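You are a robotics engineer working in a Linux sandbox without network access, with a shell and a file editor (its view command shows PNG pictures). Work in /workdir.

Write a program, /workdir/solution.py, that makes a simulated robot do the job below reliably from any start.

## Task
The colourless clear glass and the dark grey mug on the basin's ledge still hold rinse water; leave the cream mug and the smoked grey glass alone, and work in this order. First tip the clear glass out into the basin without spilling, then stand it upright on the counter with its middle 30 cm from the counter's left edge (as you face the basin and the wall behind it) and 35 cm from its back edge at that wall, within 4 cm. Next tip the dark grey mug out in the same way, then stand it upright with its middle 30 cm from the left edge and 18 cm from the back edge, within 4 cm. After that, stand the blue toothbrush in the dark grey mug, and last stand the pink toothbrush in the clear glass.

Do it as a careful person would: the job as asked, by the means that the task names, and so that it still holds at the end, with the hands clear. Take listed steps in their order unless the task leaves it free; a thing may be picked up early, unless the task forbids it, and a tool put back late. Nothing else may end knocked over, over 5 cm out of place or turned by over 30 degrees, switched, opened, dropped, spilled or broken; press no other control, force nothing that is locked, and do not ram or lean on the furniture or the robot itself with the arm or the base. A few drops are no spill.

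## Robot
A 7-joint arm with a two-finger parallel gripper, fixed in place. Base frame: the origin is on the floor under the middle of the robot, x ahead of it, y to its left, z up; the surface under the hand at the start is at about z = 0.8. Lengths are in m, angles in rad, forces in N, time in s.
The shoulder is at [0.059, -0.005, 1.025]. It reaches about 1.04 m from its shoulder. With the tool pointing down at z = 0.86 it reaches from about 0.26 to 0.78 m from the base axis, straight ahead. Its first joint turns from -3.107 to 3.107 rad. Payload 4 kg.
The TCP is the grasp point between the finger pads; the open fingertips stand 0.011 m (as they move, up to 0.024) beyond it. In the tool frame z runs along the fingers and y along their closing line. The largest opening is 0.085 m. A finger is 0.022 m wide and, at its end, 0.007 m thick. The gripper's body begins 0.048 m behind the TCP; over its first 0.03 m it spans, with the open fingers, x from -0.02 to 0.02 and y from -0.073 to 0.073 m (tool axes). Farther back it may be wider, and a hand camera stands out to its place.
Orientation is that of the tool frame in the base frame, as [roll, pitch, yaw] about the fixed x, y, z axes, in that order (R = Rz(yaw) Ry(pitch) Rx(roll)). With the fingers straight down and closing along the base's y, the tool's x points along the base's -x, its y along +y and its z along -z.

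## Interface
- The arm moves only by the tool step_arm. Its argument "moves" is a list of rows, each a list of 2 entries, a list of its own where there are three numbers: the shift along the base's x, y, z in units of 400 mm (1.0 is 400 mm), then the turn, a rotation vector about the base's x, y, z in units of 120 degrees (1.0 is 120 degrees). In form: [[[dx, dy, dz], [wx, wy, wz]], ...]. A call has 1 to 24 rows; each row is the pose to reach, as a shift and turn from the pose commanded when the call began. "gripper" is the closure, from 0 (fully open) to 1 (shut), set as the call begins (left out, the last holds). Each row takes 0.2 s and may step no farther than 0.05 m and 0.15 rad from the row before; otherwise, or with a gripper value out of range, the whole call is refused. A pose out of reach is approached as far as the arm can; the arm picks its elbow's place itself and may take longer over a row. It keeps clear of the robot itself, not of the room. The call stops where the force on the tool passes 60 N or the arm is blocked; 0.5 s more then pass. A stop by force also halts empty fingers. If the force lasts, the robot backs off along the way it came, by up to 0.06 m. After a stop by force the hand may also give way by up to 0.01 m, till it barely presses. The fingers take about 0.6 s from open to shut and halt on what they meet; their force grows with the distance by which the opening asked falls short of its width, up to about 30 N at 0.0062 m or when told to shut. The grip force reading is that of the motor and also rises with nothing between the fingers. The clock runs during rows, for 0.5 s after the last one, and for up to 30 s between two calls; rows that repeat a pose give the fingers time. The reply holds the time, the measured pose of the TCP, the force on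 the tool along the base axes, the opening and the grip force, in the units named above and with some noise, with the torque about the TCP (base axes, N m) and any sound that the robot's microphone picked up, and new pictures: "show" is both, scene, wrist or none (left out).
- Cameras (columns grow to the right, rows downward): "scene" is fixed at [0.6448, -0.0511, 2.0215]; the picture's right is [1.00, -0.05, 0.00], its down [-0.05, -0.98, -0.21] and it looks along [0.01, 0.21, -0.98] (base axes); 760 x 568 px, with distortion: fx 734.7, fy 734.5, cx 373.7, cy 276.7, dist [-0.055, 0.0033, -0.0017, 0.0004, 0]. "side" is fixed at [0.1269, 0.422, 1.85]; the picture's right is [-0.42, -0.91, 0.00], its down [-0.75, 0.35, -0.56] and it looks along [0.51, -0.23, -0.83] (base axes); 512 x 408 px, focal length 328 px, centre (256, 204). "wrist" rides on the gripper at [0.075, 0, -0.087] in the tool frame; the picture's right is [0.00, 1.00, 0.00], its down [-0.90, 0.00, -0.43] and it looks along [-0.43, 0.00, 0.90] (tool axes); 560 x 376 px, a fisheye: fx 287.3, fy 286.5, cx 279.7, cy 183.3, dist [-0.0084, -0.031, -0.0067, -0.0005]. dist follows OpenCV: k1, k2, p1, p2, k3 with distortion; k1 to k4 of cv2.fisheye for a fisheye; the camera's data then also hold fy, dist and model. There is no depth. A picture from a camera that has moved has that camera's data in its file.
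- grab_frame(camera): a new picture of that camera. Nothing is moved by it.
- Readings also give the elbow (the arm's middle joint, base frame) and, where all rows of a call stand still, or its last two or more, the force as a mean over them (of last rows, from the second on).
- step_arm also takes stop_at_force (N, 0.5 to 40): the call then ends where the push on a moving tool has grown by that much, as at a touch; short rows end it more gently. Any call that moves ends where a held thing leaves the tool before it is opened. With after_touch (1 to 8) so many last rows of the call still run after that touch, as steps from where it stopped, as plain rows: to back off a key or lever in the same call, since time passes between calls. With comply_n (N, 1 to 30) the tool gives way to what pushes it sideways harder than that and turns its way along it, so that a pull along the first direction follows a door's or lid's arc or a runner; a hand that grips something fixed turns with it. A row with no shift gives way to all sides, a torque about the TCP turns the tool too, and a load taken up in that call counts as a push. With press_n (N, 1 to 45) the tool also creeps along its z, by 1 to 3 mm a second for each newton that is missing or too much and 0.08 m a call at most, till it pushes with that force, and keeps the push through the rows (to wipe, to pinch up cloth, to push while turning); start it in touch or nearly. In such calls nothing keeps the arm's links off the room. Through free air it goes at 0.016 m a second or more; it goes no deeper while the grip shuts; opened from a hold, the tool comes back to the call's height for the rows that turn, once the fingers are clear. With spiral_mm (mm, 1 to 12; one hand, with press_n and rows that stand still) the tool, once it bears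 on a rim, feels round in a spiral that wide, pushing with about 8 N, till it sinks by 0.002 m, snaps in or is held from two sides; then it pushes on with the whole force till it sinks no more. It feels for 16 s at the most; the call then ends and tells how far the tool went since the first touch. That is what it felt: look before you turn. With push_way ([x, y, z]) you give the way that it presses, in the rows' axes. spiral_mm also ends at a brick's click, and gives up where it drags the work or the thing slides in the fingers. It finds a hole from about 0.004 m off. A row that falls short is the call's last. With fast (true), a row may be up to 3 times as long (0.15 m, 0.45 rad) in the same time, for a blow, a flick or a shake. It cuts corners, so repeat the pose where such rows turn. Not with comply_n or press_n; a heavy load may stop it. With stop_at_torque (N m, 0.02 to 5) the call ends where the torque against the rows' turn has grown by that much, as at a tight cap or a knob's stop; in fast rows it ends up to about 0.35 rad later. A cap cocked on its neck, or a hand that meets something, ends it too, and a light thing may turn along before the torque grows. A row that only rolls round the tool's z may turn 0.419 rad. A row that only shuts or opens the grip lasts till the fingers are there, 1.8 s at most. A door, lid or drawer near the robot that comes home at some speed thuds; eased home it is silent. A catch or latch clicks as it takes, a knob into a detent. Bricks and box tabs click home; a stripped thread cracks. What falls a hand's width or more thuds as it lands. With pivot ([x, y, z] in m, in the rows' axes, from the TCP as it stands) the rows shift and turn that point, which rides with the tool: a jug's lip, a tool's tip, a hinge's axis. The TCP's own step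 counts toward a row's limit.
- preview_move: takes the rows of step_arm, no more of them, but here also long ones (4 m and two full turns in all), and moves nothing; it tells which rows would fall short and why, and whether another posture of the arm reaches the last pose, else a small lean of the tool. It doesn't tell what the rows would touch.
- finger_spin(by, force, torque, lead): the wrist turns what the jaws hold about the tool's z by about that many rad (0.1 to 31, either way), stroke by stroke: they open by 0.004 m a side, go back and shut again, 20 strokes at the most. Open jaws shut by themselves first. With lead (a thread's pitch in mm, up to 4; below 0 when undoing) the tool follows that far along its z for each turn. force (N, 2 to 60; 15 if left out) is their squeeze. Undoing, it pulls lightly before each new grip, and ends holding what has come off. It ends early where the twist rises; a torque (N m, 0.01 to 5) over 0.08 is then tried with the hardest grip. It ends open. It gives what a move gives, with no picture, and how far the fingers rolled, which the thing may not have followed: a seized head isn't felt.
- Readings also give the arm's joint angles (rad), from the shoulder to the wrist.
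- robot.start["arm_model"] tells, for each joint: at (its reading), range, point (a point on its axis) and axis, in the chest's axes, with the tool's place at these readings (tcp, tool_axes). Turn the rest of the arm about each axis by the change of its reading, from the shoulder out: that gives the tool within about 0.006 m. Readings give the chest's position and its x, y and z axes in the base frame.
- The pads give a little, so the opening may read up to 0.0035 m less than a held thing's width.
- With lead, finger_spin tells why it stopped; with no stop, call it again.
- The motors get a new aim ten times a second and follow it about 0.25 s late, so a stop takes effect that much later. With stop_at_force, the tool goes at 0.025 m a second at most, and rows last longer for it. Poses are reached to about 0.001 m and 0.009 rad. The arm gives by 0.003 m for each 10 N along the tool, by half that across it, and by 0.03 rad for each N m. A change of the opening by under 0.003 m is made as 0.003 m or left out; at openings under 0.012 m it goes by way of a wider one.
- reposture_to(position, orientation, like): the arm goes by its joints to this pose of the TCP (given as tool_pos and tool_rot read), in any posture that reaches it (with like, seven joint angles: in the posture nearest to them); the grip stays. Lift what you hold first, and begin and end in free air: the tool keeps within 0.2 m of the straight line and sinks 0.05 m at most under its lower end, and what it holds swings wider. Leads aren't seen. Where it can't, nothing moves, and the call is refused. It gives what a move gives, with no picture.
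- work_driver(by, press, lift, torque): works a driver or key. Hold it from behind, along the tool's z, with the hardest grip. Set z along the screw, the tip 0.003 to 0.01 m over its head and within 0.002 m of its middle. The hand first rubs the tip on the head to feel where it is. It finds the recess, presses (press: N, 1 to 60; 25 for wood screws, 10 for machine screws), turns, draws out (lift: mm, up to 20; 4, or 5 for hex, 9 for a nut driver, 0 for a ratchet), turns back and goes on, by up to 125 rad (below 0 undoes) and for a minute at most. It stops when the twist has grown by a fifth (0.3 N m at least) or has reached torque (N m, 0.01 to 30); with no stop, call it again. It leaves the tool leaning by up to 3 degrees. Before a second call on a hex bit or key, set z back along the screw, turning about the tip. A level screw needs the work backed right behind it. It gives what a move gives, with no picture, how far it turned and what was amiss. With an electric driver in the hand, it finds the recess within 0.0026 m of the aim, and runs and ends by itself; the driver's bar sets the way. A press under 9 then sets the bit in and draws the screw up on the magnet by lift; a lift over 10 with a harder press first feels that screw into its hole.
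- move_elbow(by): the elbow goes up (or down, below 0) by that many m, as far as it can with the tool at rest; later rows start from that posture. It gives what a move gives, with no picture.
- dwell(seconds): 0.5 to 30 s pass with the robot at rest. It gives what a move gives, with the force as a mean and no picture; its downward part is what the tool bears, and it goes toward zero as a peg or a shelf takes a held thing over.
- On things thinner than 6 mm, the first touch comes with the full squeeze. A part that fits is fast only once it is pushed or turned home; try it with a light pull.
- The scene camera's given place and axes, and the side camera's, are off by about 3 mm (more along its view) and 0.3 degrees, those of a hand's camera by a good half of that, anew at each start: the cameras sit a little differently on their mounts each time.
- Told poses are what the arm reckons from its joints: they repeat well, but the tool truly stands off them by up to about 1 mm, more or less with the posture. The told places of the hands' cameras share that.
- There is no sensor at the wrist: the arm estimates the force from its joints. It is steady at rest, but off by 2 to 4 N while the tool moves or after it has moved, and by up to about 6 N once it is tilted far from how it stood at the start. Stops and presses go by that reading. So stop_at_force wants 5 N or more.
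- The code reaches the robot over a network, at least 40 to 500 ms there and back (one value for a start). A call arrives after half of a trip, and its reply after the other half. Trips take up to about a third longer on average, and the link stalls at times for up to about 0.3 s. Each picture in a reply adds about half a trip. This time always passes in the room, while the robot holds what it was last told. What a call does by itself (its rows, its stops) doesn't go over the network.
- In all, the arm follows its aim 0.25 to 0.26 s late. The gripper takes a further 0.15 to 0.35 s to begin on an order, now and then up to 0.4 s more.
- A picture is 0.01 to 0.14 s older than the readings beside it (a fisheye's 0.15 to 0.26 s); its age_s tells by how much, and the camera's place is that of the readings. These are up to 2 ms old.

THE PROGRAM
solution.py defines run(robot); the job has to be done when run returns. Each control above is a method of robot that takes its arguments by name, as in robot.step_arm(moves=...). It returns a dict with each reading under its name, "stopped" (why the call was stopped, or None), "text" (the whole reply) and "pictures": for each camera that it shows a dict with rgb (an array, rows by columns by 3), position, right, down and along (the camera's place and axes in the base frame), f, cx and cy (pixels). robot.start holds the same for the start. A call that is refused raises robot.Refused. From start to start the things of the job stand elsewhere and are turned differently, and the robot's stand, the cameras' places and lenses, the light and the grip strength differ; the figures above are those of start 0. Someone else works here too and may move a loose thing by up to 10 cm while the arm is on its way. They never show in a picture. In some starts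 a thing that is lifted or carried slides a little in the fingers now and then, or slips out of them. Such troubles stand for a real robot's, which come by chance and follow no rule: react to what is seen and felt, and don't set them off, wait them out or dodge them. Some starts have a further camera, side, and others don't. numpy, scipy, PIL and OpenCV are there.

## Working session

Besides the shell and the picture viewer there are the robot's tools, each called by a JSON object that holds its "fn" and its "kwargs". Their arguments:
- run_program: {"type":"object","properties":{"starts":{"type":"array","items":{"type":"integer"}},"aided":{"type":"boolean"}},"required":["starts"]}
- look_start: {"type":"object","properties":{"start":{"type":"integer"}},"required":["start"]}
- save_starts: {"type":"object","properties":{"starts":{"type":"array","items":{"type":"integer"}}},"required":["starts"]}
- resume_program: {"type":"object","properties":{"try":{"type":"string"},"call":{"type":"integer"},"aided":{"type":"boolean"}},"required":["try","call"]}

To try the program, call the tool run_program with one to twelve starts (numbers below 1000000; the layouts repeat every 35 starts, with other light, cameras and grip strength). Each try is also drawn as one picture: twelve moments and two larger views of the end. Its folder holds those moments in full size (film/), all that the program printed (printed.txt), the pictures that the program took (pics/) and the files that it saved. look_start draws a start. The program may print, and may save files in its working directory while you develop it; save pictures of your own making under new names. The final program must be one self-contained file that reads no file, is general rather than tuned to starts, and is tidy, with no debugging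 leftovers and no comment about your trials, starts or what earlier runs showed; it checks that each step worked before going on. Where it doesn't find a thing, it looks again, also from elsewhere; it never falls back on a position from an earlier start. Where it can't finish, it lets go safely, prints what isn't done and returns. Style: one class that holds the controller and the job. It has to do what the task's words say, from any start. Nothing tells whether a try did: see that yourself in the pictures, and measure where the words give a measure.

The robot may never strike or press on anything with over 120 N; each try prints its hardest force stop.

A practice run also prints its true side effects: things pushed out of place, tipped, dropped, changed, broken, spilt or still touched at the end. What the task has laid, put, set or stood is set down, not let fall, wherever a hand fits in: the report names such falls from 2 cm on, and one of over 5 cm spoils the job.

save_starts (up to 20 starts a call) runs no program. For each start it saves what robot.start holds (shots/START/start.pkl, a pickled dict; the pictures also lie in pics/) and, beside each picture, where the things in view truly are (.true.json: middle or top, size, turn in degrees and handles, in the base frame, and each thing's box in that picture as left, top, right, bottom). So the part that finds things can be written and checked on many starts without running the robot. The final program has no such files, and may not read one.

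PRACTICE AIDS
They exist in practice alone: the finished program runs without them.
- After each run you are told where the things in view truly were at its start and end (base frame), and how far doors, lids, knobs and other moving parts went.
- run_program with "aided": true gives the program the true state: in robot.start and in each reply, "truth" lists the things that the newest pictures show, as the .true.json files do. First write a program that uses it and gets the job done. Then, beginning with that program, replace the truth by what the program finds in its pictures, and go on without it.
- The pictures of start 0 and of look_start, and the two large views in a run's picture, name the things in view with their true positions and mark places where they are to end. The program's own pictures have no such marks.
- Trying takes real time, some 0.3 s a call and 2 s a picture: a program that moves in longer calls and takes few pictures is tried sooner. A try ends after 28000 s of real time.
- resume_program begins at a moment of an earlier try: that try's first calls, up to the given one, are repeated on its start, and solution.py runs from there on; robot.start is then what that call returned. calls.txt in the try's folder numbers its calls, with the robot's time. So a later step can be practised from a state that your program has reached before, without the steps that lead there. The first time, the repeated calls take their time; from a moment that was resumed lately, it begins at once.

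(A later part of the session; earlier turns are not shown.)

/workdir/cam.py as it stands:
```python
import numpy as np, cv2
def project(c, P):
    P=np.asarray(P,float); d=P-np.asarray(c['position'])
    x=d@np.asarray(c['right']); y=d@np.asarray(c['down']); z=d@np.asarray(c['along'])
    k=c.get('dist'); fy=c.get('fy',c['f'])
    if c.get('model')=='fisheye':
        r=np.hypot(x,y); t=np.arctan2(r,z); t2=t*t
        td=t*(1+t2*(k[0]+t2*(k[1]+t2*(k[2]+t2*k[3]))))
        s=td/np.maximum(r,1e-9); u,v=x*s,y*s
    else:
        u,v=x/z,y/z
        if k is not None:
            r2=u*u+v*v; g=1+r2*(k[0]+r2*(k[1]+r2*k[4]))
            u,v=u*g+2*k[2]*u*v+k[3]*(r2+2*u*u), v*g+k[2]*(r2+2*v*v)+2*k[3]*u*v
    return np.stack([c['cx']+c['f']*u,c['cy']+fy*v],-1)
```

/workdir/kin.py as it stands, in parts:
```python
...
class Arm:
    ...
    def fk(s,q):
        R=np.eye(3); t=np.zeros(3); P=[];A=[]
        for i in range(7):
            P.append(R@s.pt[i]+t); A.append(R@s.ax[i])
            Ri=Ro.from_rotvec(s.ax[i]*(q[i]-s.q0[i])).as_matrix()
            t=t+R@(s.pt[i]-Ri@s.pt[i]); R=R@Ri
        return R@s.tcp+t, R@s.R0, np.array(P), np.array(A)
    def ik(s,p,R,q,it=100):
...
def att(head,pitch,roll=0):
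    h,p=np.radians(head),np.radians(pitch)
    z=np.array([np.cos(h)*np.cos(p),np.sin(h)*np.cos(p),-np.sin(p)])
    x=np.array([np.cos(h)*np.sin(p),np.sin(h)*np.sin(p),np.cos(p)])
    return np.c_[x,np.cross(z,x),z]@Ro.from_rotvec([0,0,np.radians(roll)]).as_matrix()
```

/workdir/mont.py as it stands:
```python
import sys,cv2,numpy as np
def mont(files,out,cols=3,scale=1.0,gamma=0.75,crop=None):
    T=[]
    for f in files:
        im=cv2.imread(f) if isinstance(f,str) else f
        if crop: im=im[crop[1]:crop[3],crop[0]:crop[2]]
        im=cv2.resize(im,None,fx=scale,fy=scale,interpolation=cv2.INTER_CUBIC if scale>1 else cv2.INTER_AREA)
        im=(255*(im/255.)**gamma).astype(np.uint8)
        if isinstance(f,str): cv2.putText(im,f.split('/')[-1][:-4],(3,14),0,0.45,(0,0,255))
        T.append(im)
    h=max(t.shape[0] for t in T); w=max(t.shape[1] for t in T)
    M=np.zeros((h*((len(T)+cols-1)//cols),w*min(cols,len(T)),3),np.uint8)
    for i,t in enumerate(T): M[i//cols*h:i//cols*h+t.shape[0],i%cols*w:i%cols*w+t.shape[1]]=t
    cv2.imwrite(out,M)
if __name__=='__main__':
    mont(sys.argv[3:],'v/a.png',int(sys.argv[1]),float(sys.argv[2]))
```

View /workdir/v/a.png

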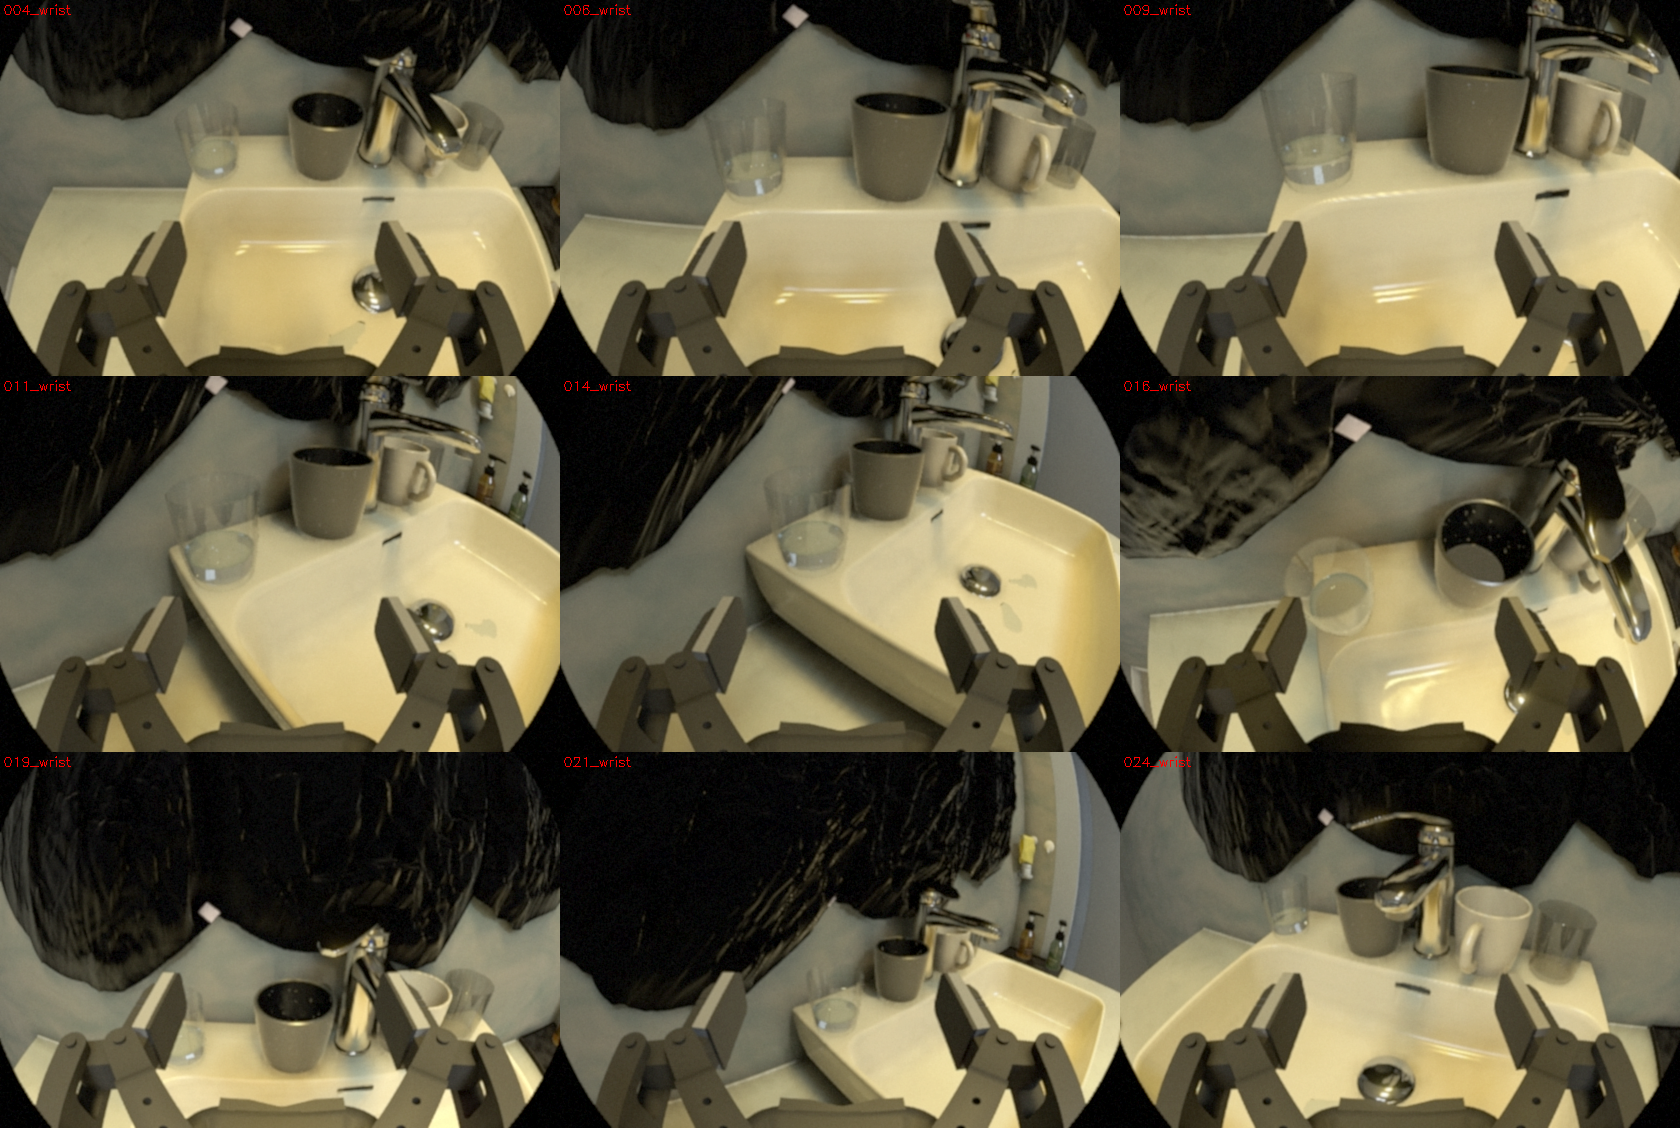

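```bash
cd /workdir; cat >> cam.py <<'E'
import json
def load(f):
    c=json.load(open(f[:-4]+'.json')); c['rgb']=cv2.imread(f)[...,::-1].copy()
    for k in ('position','right','down','along'): c[k]=np.array(c[k])
    return c
def ray(c,uv):
    uv=np.asarray(uv,float).reshape(-1,1,2)
    K=np.array([[c['f'],0,c['cx']],[0,c.get('fy',c['f']),c['cy']],[0,0,1]])
    if c.get('model')=='fisheye': n=cv2.fisheye.undistortPoints(uv,K,np.array(c['dist'],float))
    else: n=cv2.undistortPoints(uv,K,np.array(c.get('dist',[0,0,0,0,0]),float))
    n=n.reshape(-1,2); d=n[:,:1]*c['right']+n[:,1:]*c['down']+c['along']
    return d/np.linalg.norm(d,axis=1)[:,None]
def tri(obs):
    A=np.zeros((3,3)); b=np.zeros(3)
    for c,uv in obs:
        d=ray(c,uv)[0]; M=np.eye(3)-np.outer(d,d); A+=M; b+=M@c['position']
    p=np.linalg.solve(A,b)
    return p,[np.round(project(c,p)-uv,1) for c,uv in obs]
def circle(x,y,z,r,n=48):
    a=np.linspace(0,2*np.pi,n+1); return np.c_[x+r*np.cos(a),y+r*np.sin(a),z+0*a]
def view(c,centre,half,out=500,lines=(),gamma=0.7,dots=True):
    "zoomed crop around a 3D point, with 3D polylines"
    uv=project(c,centre); hp=half*c['f']/np.linalg.norm(centre-c['position']); s=out/2/hp
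    M=np.array([[s,0,out/2-s*uv[0]],[0,s,out/2-s*uv[1]]])
    im=cv2.warpAffine(c['rgb'],M,(out,out),flags=cv2.INTER_CUBIC)
    im=(255*(im/255.)**gamma).astype(np.uint8)[...,::-1].copy()
    for L in lines:
        q=project(c,L)*s+M[:,2]
        for p in q:
            if np.isfinite(p).all() and np.abs(p).max()<1e4: cv2.circle(im,(int(round(p[0])),int(round(p[1]))),1,(0,0,255),-1)
    return im
E
python3 - <<'E'
from cam import *; from mont import mont
C=[load(f'runs/003_start0/pics/{n:03d}_wrist.png') for n in (6,9,11,16)]
mx,my=0.947-0.019*np.cos(np.radians(-40)),0.013-0.019*np.sin(np.radians(-40)); print(mx,my)
L=[circle(mx,my,1.009,0.045),circle(mx,my,0.922,0.033),circle(0.922,0.166,1.007,0.0375),circle(0.922,0.166,0.922,0.028)]
T=[view(c,np.array([mx,my,0.97]),0.075,400,L) for c in C]+[view(c,np.array([0.922,0.166,0.965]),0.065,400,L) for c in C]
mont(T,'v/a.png',4,1,1)
E
```

```text
0.9324451555807394 0.025212964584044244
```

View /workdir/v/a.png

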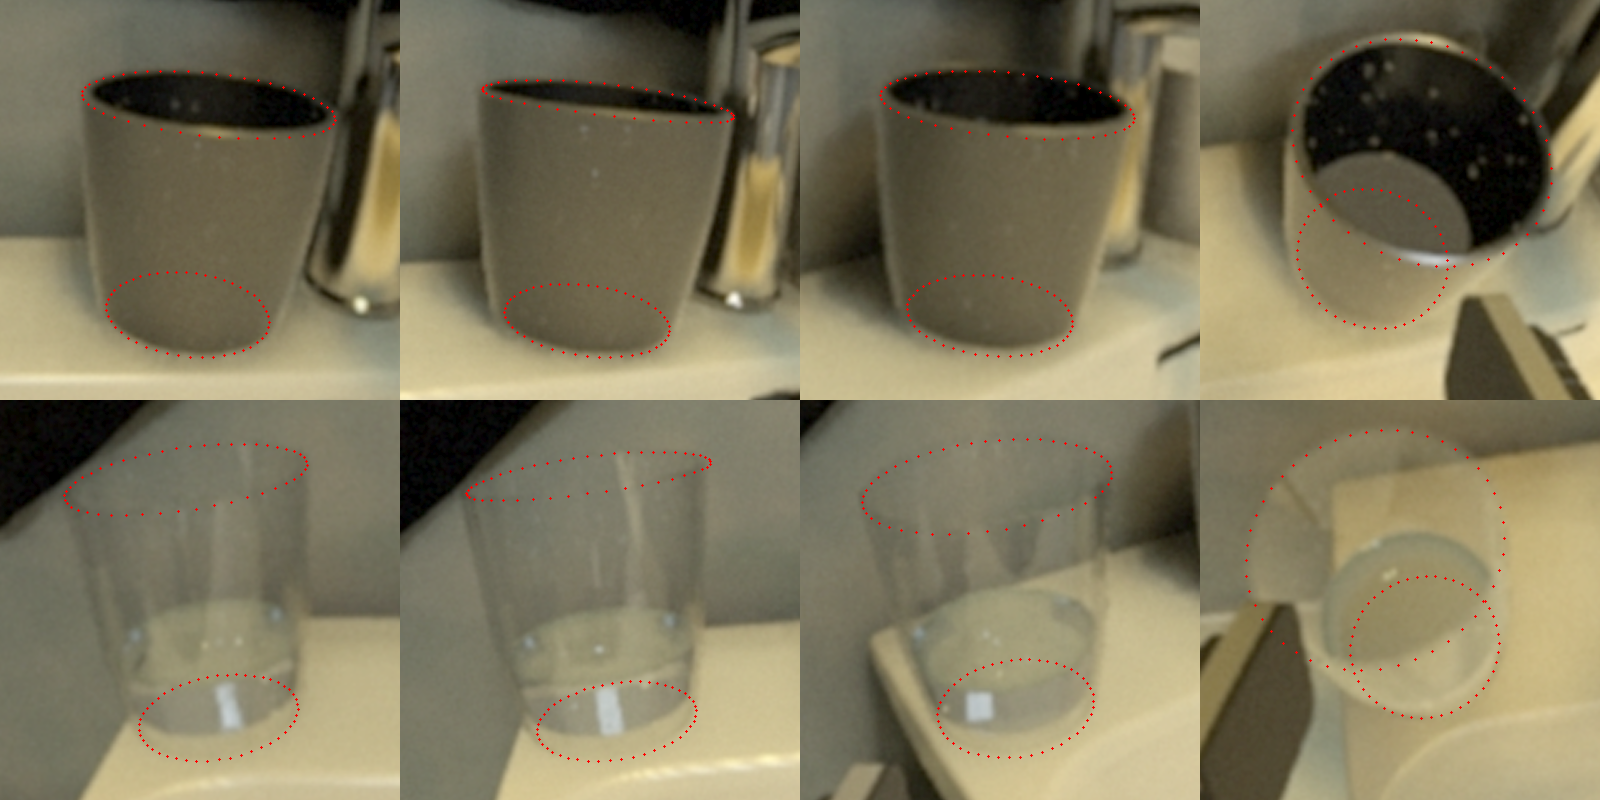

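```bash
cd /workdir; python3 - <<'E'
from cam import *; from mont import mont
from scipy.ndimage import map_coordinates, gaussian_filter1d
np.set_printoptions(precision=4,suppress=True,linewidth=200)
mx,my=0.9324,0.0252
# side elevation: vertical plane through the axis, facing the camera
def elev(c,cx,cy,hw,z0,z1,res,d=None):
    if d is None:
        d=np.array([cx,cy])-c['position'][:2]; d/=np.linalg.norm(d)
    r=np.array([d[1],-d[0]])
    S,Z=np.meshgrid(np.arange(-hw,hw,res),np.arange(z1,z0,-res))
    uv=project(c,np.stack([cx+S*r[0],cy+S*r[1],Z],-1)).astype(np.float32)
    im=cv2.remap(c['rgb'],uv[...,0],uv[...,1],cv2.INTER_CUBIC)
    im=(255*(im/255.)**0.7).astype(np.uint8)[...,::-1].copy()
    for z in np.arange(np.ceil(z0*50)/50,z1,0.02):
        v=int(round((z1-z)/res)); cv2.putText(im,'%.2f'%z,(0,v+4),0,0.35,(0,255,255))
        for s in np.arange(-np.floor(hw*50)/50,hw,0.02): cv2.circle(im,(int(round((s+hw)/res)),v),1,(0,0,255) if abs(s)>1e-6 else (0,255,0),-1)
    return im
C={n:load(f'runs/003_start0/pics/{n:03d}_wrist.png') for n in (4,6,9,11,14,16,19,21,24)}
T=[elev(C[6],mx,my,0.13,0.90,1.15,0.0005),elev(C[24],0.95,-0.05,0.13,0.90,1.15,0.0005,np.array([1.,0])),elev(C[14],0.89,-0.05,0.13,0.90,1.15,0.0005,np.array([0,-1.])),
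elev(C[19],0.95,0.1,0.13,0.90,1.15,0.0005,np.array([1.,0])),elev(C[4],0.95,-0.05,0.13,0.90,1.15,0.0005,np.array([1.,0])),elev(C[21],0.89,-0.05,0.13,0.90,1.15,0.0005,np.array([0,-1.]))]
mont(T,'v/a.png',3,1,1)
E
```

```text
(no output)
```

View /workdir/v/a.png

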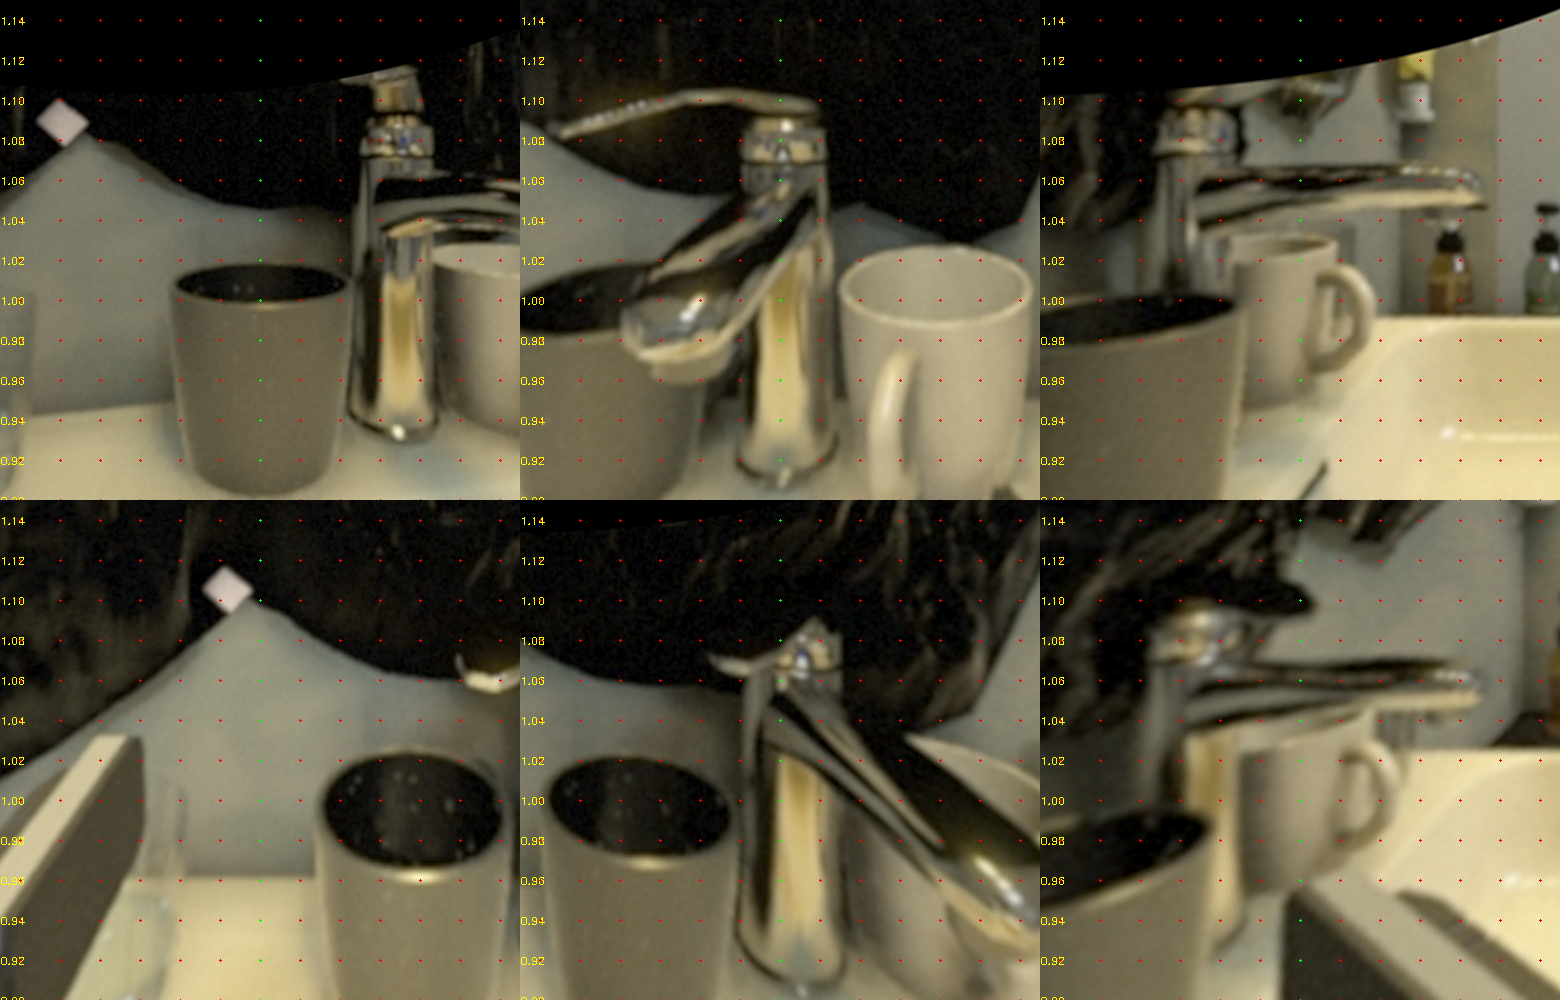

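```bash
cd /workdir
python3 - <<'E'
from kin import *
import json
np.set_printoptions(precision=2,suppress=True,linewidth=200)
d=pickle.load(open('shots/0/start.pkl','rb')); A=Arm(d)
def best(p,R,sg):
    az=np.arctan2(p[1],p[0]); out=[]
    for j5 in (-1.2,0,1.2):
        q,e=A.ik(np.array(p),R,[az,0.9,0,1.0,j5,sg*0.8,-j5])
        if e<1e-3: out.append((abs(q[2]),q))
    if not out: return None
    q=min(out,key=lambda t:t[0])[1]; return q,A.fk(q)[2][3]
for bx,by in [(0.781,0),(0.781,-0.1),(0.831,-0.45)]:
    O=np.array([bx+0.219,by+0.67,0]); print(bx,by)
    for name,p,h,pi,ro in [('glass',(-0.063,-0.507,0.97),-30,20,0),('pour',(-0.29,-0.57,0.99),-5,20,0),('pour',(-0.29,-0.57,0.99),-5,20,130),('gplace',(-0.35,-0.3,0.85),0,20,0),('mug',(-0.07,-0.552,1.0),-15,35,0),('mug',(-0.07,-0.552,1.0),-22,30,0),('mplace',(-0.19,-0.257,0.88),0,35,0),('brush',(-0.15,-0.3,0.91),15,35,0),('brush2',(-0.32,-0.3,0.91),15,35,0)]:
        print('  ',name,h,pi,ro,best(O+p,att(h,pi,ro),-1))
E
```

```text
0.781 0
   glass -30 20 0 (array([ 0.46,  1.23, -0.  ,  0.64, -1.79, -0.93,  1.46]), array([0.42, 0.17, 1.17]))
   pour -5 20 0 (array([ 0.34,  0.59,  0.01,  2.07, -0.56, -0.79,  0.26]), array([0.28, 0.07, 1.37]))
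   pour -5 20 130 (array([-0.06,  0.68, -0.56,  2.05, -0.68, -0.98, -1.66]), array([ 0.32, -0.02,  1.35]))
   gplace 0 20 0 (array([ 0.84,  1.02, -0.08,  1.74, -1.03, -1.05,  0.39]), array([0.3 , 0.26, 1.25]))
   mug -15 35 0 (array([ 0.33,  0.97,  0.13,  0.87,  0.71,  0.56, -1.03]), array([0.39, 0.11, 1.26]))
   mug -22 30 0 (array([ 0.35,  1.02,  0.05,  0.85, -2.08, -0.68,  1.75]), array([0.4 , 0.12, 1.25]))
   mplace 0 35 0 (array([ 0.72,  1.1 ,  0.07,  1.01, -1.97, -0.55,  1.53]), array([0.34, 0.24, 1.22]))
   brush 15 35 0 (array([ 0.6 ,  1.01,  0.2 ,  1.11,  0.7 ,  0.13, -0.97]), array([0.36, 0.2 , 1.25]))
   brush2 15 35 0 (array([ 0.82,  0.75,  0.21,  1.72, -0.84, -0.31,  0.46]), array([0.26, 0.21, 1.33]))
0.781 -0.1
   glass -30 20 0 (array([ 0.35,  1.11,  0.07,  0.92, -1.68, -0.75,  1.28]), array([0.42, 0.12, 1.21]))
   pour -5 20 0 (array([ 0.06,  0.57, -0.01,  2.13, -0.21, -0.79,  0.1 ]), array([0.29, 0.01, 1.38]))
   pour -5 20 130 (array([-0.39,  0.68, -0.65,  2.11, -0.43, -0.91, -1.69]), array([ 0.3 , -0.11,  1.35]))
   gplace 0 20 0 (array([ 0.66,  0.97, -0.1 ,  1.99, -0.78, -1.14,  0.2 ]), array([0.34, 0.21, 1.26]))
   mug -15 35 0 (array([ 0.09,  0.92, -0.1 ,  0.99,  0.95,  0.48, -1.07]), array([0.39, 0.02, 1.28]))
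   mug -22 30 0 (array([ 0.22,  0.94,  0.09,  1.01, -2.05, -0.49,  1.74]), array([0.39, 0.07, 1.27]))
   mplace 0 35 0 (array([ 0.44,  0.99, -0.23,  1.3 , -1.42, -0.58,  1.21]), array([0.38, 0.15, 1.26]))
   brush 15 35 0 (array([ 0.31,  0.92, -0.09,  1.31, -1.15, -0.14,  1.15]), array([0.38, 0.1 , 1.28]))
   brush2 15 35 0 (array([ 0.54,  0.67,  0.06,  1.92, -0.41, -0.42,  0.22]), array([0.29, 0.13, 1.35]))
0.831 -0.45
   glass -30 20 0 (array([-0.27,  1.21, -0.2 ,  0.69, -1.51, -0.37,  1.58]), array([ 0.44, -0.11,  1.17]))
   pour -5 20 0 (array([-0.58,  0.8 ,  0.15,  1.56,  1.02, -0.72, -0.77]), array([ 0.31, -0.17,  1.32]))
   pour -5 20 130 (array([-0.93,  0.85, -0.44,  1.55, -2.15,  0.43,  0.45]), array([ 0.24, -0.26,  1.3 ]))
   gplace 0 20 0 (array([-0.22,  0.95,  0.02,  2.14,  0.24, -1.17, -0.03]), array([ 0.39, -0.08,  1.27]))
   mug -15 35 0 None
   mug -22 30 0 (array([-0.3 ,  1.22,  0.18,  0.39, -0.15,  0.49, -0.03]), array([ 0.44, -0.12,  1.17]))
   mplace 0 35 0 (array([-0.1 ,  0.91, -0.06,  1.47,  0.14, -0.2 , -0.06]), array([ 0.39, -0.04,  1.28]))
   brush 15 35 0 (array([-0.12,  0.99,  0.26,  1.18,  1.59, -0.55, -1.47]), array([ 0.41, -0.05,  1.26]))
   brush2 15 35 0 (array([-0.2 ,  0.7 ,  0.2 ,  1.84,  1.12, -0.64, -0.76]), array([ 0.33, -0.06,  1.34]))
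```

```bash
cd /workdir; cat > explib.py <<'E'
import numpy as np
from scipy.spatial.transform import Rotation as Ro
np.set_printoptions(precision=4,suppress=True,linewidth=220)
def att(head,pitch,roll=0):
    h,p=np.radians(head),np.radians(pitch)
    z=np.array([np.cos(h)*np.cos(p),np.sin(h)*np.cos(p),-np.sin(p)])
    x=np.array([np.cos(h)*np.sin(p),np.sin(h)*np.sin(p),np.cos(p)])
    return np.c_[x,np.cross(z,x),z]@Ro.from_rotvec([0,0,np.radians(roll)]).as_matrix()
def tip(w): return 0.011+np.sqrt(0.0575**2-(0.037-(0.0854-w)/2)**2)-0.044
class C:
    def __init__(s,r):
        s.r=r; s.last=r.start; s.T=r.start['truth']
        b=s.get('basin')[0]; s.yaw=b['yaw']+90
        s.V=Ro.from_euler('z',s.yaw,degrees=True).as_matrix()
        s.O=np.array([b['centre'][0],b['centre'][1],0])+s.V@[0.219,0.67,0]
        s.az=np.radians(s.yaw) if abs(s.yaw)<180 else np.radians(s.yaw-360)
    def get(s,n): return [t for t in s.T if t['name']==n]
    def toV(s,p): return s.V.T@(np.array(p)-s.O)
    def pose(s): return s.toV(s.last['tool_pos']),s.V.T@Ro.from_euler('xyz',s.last['tool_rot']).as_matrix()
    def log(s,tag):
        l=s.last; p,R=s.pose()
        extra=[x for x in l['text'].split('\n') if not x.startswith(('time_s','tool_','wrist_f','ft_t','grip_w','grasp_f','joint','elbow','chest'))]
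        print(tag,'t',l['time_s'],p,'F',l['wrist_force'],'T',l['ft_torque'],'w',l['grip_width'],l['grasp_force'],'q',np.round(l['joint angles'],2),'ez',l['elbow'][2],l['stopped'] or '',extra or '')
    def path(s,poses,tag='',**k):
        for i in range(0,len(poses),24):
            p0,R0=s.pose()
            rows=[[list(s.V@(p-p0)/0.4),list(s.V@Ro.from_matrix(R@R0.T).as_rotvec()/np.radians(120))] for p,R in poses[i:i+24]]
            s.last=s.r.step_arm(moves=rows,**k); s.log(tag)
            if s.last['stopped']: break
    def go(s,p,R=None,tag='',v=0.025,w=0.1,**k):
        p0,R0=s.pose(); R=R0 if R is None else R
        d=np.array(p)-p0; r=Ro.from_matrix(R@R0.T).as_rotvec()
        n=int(max(np.linalg.norm(d)/v,np.linalg.norm(r)/w))+1
        s.path([(p0+d*i/n,Ro.from_rotvec(r*i/n).as_matrix()@R0) for i in range(1,n+1)],tag,**k)
    def grip(s,w,n=1):
        s.last=s.r.step_arm(moves=[[[0,0,0],[0,0,0]]]*n,gripper=float(np.clip(1-w/0.085,0,1))); s.log('grip %.3f'%w)
    def post(s,p,R,like):
        like=list(like); like[0]+=s.az
        s.last=s.r.reposture_to(position=list(s.O+s.V@p),orientation=list(Ro.from_matrix(s.V@R).as_euler('xyz')),like=like); s.log('post')
    def look(s,cams=('wrist',),name=None):
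        for cam in cams:
            r=s.r.grab_frame(camera=cam); s.T=r.get('truth',[])
        if name:
            p,R=s.pose()
            for t in s.get(name):
                c=s.toV(t['centre'])
                print('   ',name,c,'tool',R.T@(c-p),{k:t[k] for k in ('yaw','tilt','foot_top_z')},{k:v for k,v in t.items() if k not in ('yaw','tilt','foot_top_z','name','centre','size','box')})
        return r
E
cat > exp1.py <<'E'
def pour(c,R0,axis_pt,rad,lip,pitch0,pitch1,head,roll,name):
    p0,Rg=c.pose()
    top=Rg.T@(axis_pt-p0); up=Rg.T@np.array([0,0,1.])
    return top,up
def run(robot):
    c=C(robot); T0=c.T
    g=c.toV(c.get('clear glass')[0]['centre']); m=c.get('mug')[0]
    a=np.radians(m['yaw']); m=c.toV(np.array(m['centre'])-0.019*np.array([np.cos(a),np.sin(a),0]))
    R=att(-20,20); f=R[:,2]*[1,1,0]; f/=np.linalg.norm(f)
    P=np.array([g[0],g[1],0.972])-0.003*f
    c.post(P-0.2*f+[0,0,0.1],R,[0.3,0.7,0,1.7,-0.8,-0.7,0.5])
    c.go(P-0.07*f+[0,0,0.005],R,'pre'); c.look(name='clear glass')
    c.go(P,R,'in',v=0.012); c.look()
    c.grip(0); c.look(name='clear glass')
    p0,Rg=c.pose(); top=Rg.T@(np.array([g[0],g[1],1.007])-p0); up=Rg.T@[0,0,1.]
    c.go(P+[0,0,0.02],R,'lift',v=0.01); c.look(name='clear glass')
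    def pourpath(head,p0,p1,roll,rad,z0,z1):
        out=[]
        for t in np.linspace(0,1,23):
            Rr=att(head,p0+(p1-p0)*t,roll*t); u=Rr@up
            mouth=np.array([-0.27,-0.56,z0+(z1-z0)*t])
            out.append((mouth-Rr@top,Rr))
        return out
    pp=pourpath(0,20,20,130,0.0375,1.03,0.98)
    c.go(*pp[0],'over',v=0.02)
    for i,j in ((1,11),(11,14),(14,17),(17,23)):
        c.path(pp[i:j],'pour'); c.look(('wrist','side'),name='clear glass')
    c.last=robot.dwell(seconds=1.5); c.log('dwell')
    c.path(pp[::-1][1:],'back'); c.look(name='clear glass')
    R=att(0,20); P=np.array([-0.35,-0.30,0.885])-R@top
    c.go(P+[0,0,0.15],R,'across'); c.go(P+[0,0,0.012],R,'down')
    c.go(P-[0,0,0.006],R,'touch',v=0.004,stop_at_force=6); c.look(name='clear glass')
    c.grip(0.085); p,_=c.pose(); c.go(p+[-0.06,0,0.02],R,'out',v=0.015); c.go(p+[-0.08,0,0.2],R,'up'); c.look(name='clear glass')
    # mug
    R=att(-12,35); f=R[:,2]*[1,1,0]; f/=np.linalg.norm(f); l=-R[:,1]
    tp=np.array([m[0],m[1],1.009-0.012])+0.0425*l+0.014*f
    P=tp-0.024*R[:,2]
    c.go(P-0.1*f+[0,0,0.05],R,'pre',gripper=1-0.03/0.085); c.look(name='mug')
    c.go(P+[0,0,0.035],R,'above'); c.look(('wrist','side'))
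    c.go(P,R,'in',v=0.008,stop_at_force=8); c.look(name='mug')
    c.grip(0); c.look(name='mug')
    p0,Rg=c.pose(); top=Rg.T@(np.array([m[0],m[1],1.009])-p0); up=Rg.T@[0,0,1.]
    c.go(P+[0,0,0.012],R,'lift',v=0.005); c.look(name='mug')
    c.go(P+[-0.01,0.025,0.02],R,'lift',v=0.01)
    pp=pourpath(0,35,20,140,0.045,1.03,0.985)
    c.go(*pp[0],'over',v=0.02); c.look(name='mug')
    for i,j in ((1,11),(11,14),(14,17),(17,23)):
        c.path(pp[i:j],'pour'); c.look(('wrist','side'),name='mug')
    c.last=robot.dwell(seconds=1.5); c.log('dwell')
    c.path(pp[::-1][1:],'back'); c.look(name='mug')
    R=att(-5,35); P=np.array([-0.18,-0.30,0.887])-R@top
    c.go(P+[0,0,0.15],R,'across'); c.go(P+[0,0,0.015],R,'down')
    c.go(P-[0,0,0.006],R,'touch',v=0.004,stop_at_force=6); c.look(('wrist','side'),name='mug')
    c.grip(0.025); p,_=c.pose(); c.go(p+[0,0,0.05],R,'out',v=0.015); c.go(p+[-0.1,0,0.15],R,'up'); c.look(name='mug')
E
cat explib.py exp1.py > solution.py
```

```text
(no output)
```

{"fn": "run_program", "kwargs": {"starts": [0], "aided": true}}

```text
start 0: the program ran to its end; ended at 99 s after 71 calls; force stops 0; side effects: none; picture: runs/004_start0/film.png
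truly, at the start (base frame, m): clear glass middle [0.922, 0.166, 0.965], turned -179.0 degrees; basin middle [0.781, -0.05, 0.861], turned -90.0 degrees; left counter top top [0.73, 0.36, 0.8], turned -90.0 degrees; mug middle [0.947, 0.013, 0.966], turned -40.0 degrees; toothbrush middle [0.501, 0.374, 0.808], turned 89.0 degrees; toothbrush middle [0.372, 0.388, 0.808], turned 30.0 degrees; towel middle [0.322, -0.35, 0.81], its own corners [[0.232, -0.162, 0.808], [0.192, -0.523, 0.809], [0.432, -0.531, 0.805], [0.431, -0.166, 0.804]], 46% lying open
truly, at the end (base frame, m): clear glass middle [0.651, 0.32, 0.843], turned -155.0 degrees; basin middle [0.781, -0.05, 0.861], turned -90.0 degrees; left counter top top [0.73, 0.36, 0.8], turned -90.0 degrees; mug middle [0.84, 0.317, 0.844], turned -30.0 degrees; toothbrush middle [0.501, 0.374, 0.808], turned 89.0 degrees; toothbrush middle [0.372, 0.388, 0.808], turned 30.0 degrees; hairbrush middle [0.526, 0.563, 0.82], turned -42.0 degrees; tap lever middle [0.915, -0.033, 1.103], turned to -0.0 degrees (shut 0.0, open 24.0)
truly, parts that move: tap lever turns from 0 (shut) to 24 (open) degrees: -0 at the start, -0 to -0 on the way, -0 at the end; tap heat collar turns from -45 (shut) to 45 (open) degrees: -33 at the start, -33 to -33 on the way, -33 at the end; pop-up plug slides from 0 (shut) to 11 (open) mm: -0 at the start, -0 to -0 on the way, -0 at the end; top left vanity drawer slides from 0 (shut) to 465 (open) mm: 0 at the start, 0 to 0 on the way, 0 at the end
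, 'foot_top_z': [0.922, 1.01]} {}
pour t 79.2 [-0.2656 -0.5906  1.0137] F [-2.6, 1.8, -3.4] T [-0.32, 0.11, -0.28] w 0.0065 29.0 q [-0.68  1.   -1.28  2.01 -0.6  -1.03 -1.21] ez 1.256  
    mug [-0.222 -0.536  0.989] tool [-0.029   0.0468  0.0496] {'yaw': 0.0, 'tilt': 113, 'foot_top_z': [0.904, 1.073]} {}
    mug [-0.071 -0.744  0.966] tool [ 0.082  -0.1321  0.1987] {'yaw': 164.0, 'tilt': 0, 'foot_top_z': [0.922, 1.01]} {}
dwell t 81.9 [-0.2654 -0.5905  1.0139] F [-1.7, 1.4, -2.7] T [-0.29, 0.23, -0.18] w 0.0065 29.6 q [-0.68  1.01 -1.28  2.01 -0.59 -1.04 -1.22] ez 1.2538  ['mean force: [-1.71, 1.4, -2.68]']
back t 87.0 [-0.2755 -0.5178  1.0318] F [-2.0, 1.1, -2.6] T [0.1, 0.03, -0.23] w 0.0065 29.8 q [-0.12  0.5  -0.52  1.8  -1.35 -0.42  1.34] ez 1.3961  
    mug [-0.25  -0.563  0.979] tool [-0.0286  0.0453  0.0511] {'yaw': -26.0, 'tilt': 5, 'foot_top_z': [0.931, 1.027]} {}
    mug [-0.071 -0.744  0.966] tool [0.0636 0.2265 0.2048] {'yaw': 164.0, 'tilt': 0, 'foot_top_z': [0.922, 1.01]} {}
across t 90.4 [-0.1816 -0.2588  1.0383] F [-1.5, 2.1, -4.5] T [-0.05, -0.2, -0.38] w 0.0065 29.4 q [ 0.45  0.96 -0.54  0.89 -1.74 -0.97  1.78] ez 1.2697  
down t 92.3 [-0.182  -0.2573  0.9053] F [-1.8, 1.7, -3.2] T [0.06, -0.01, -0.19] w 0.004 26.1 q [ 0.47  1.08 -0.43  1.04 -1.56 -0.83  1.45] ez 1.2249  
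touch t 93.7 [-0.1821 -0.2566  0.9037] F [-2.4, 2.2, -1.0] T [-0.05, -0.02, -0.17] w 0.004 27.0 q [ 0.48  1.09 -0.43  1.04 -1.57 -0.83  1.45] ez 1.2229 stopped in row 4: the force on the tool changed by as much as was asked; the commanded pose now lies on the row's line, as far along as the tool got ["stopped in row 4: the force on the tool changed by as much as was asked; the commanded pose now lies on the row's line, as far along as the tool got"]
    mug [-0.16  -0.306  0.846] tool [-0.032   0.0473  0.0548] {'yaw': -31.0, 'tilt': 5, 'foot_top_z': [0.798, 0.894]} {}
grip 0.025 t 95.6 [-0.1819 -0.2577  0.904 ] F [-1.7, 1.5, 0.2] T [-0.11, 0.05, -0.17] w 0.0248 0.1 q [ 0.47  1.08 -0.43  1.04 -1.57 -0.83  1.45] ez 1.2242  ['mean force: [-1.92, 1.62, -0.25]']
out t 97.1 [-0.1823 -0.2583  0.9549] F [-2.2, 2.5, -1.7] T [-0.24, -0.32, -0.45] w 0.0248 0.0 q [ 0.46  1.02 -0.47  1.   -1.64 -0.88  1.58] ez 1.246  
up t 99.0 [-0.2824 -0.2573  1.0524] F [-0.7, 2.2, -0.3] T [-0.13, 0.04, -0.45] w 0.0248 0.0 q [ 0.49  0.75 -0.52  1.26 -1.71 -1.    1.52] ez 1.3351  
    mug [-0.16  -0.303  0.844] tool [-0.099   0.0357  0.2223] {'yaw': -30.0, 'tilt': 0, 'foot_top_z': [0.8, 0.887]} {}
```

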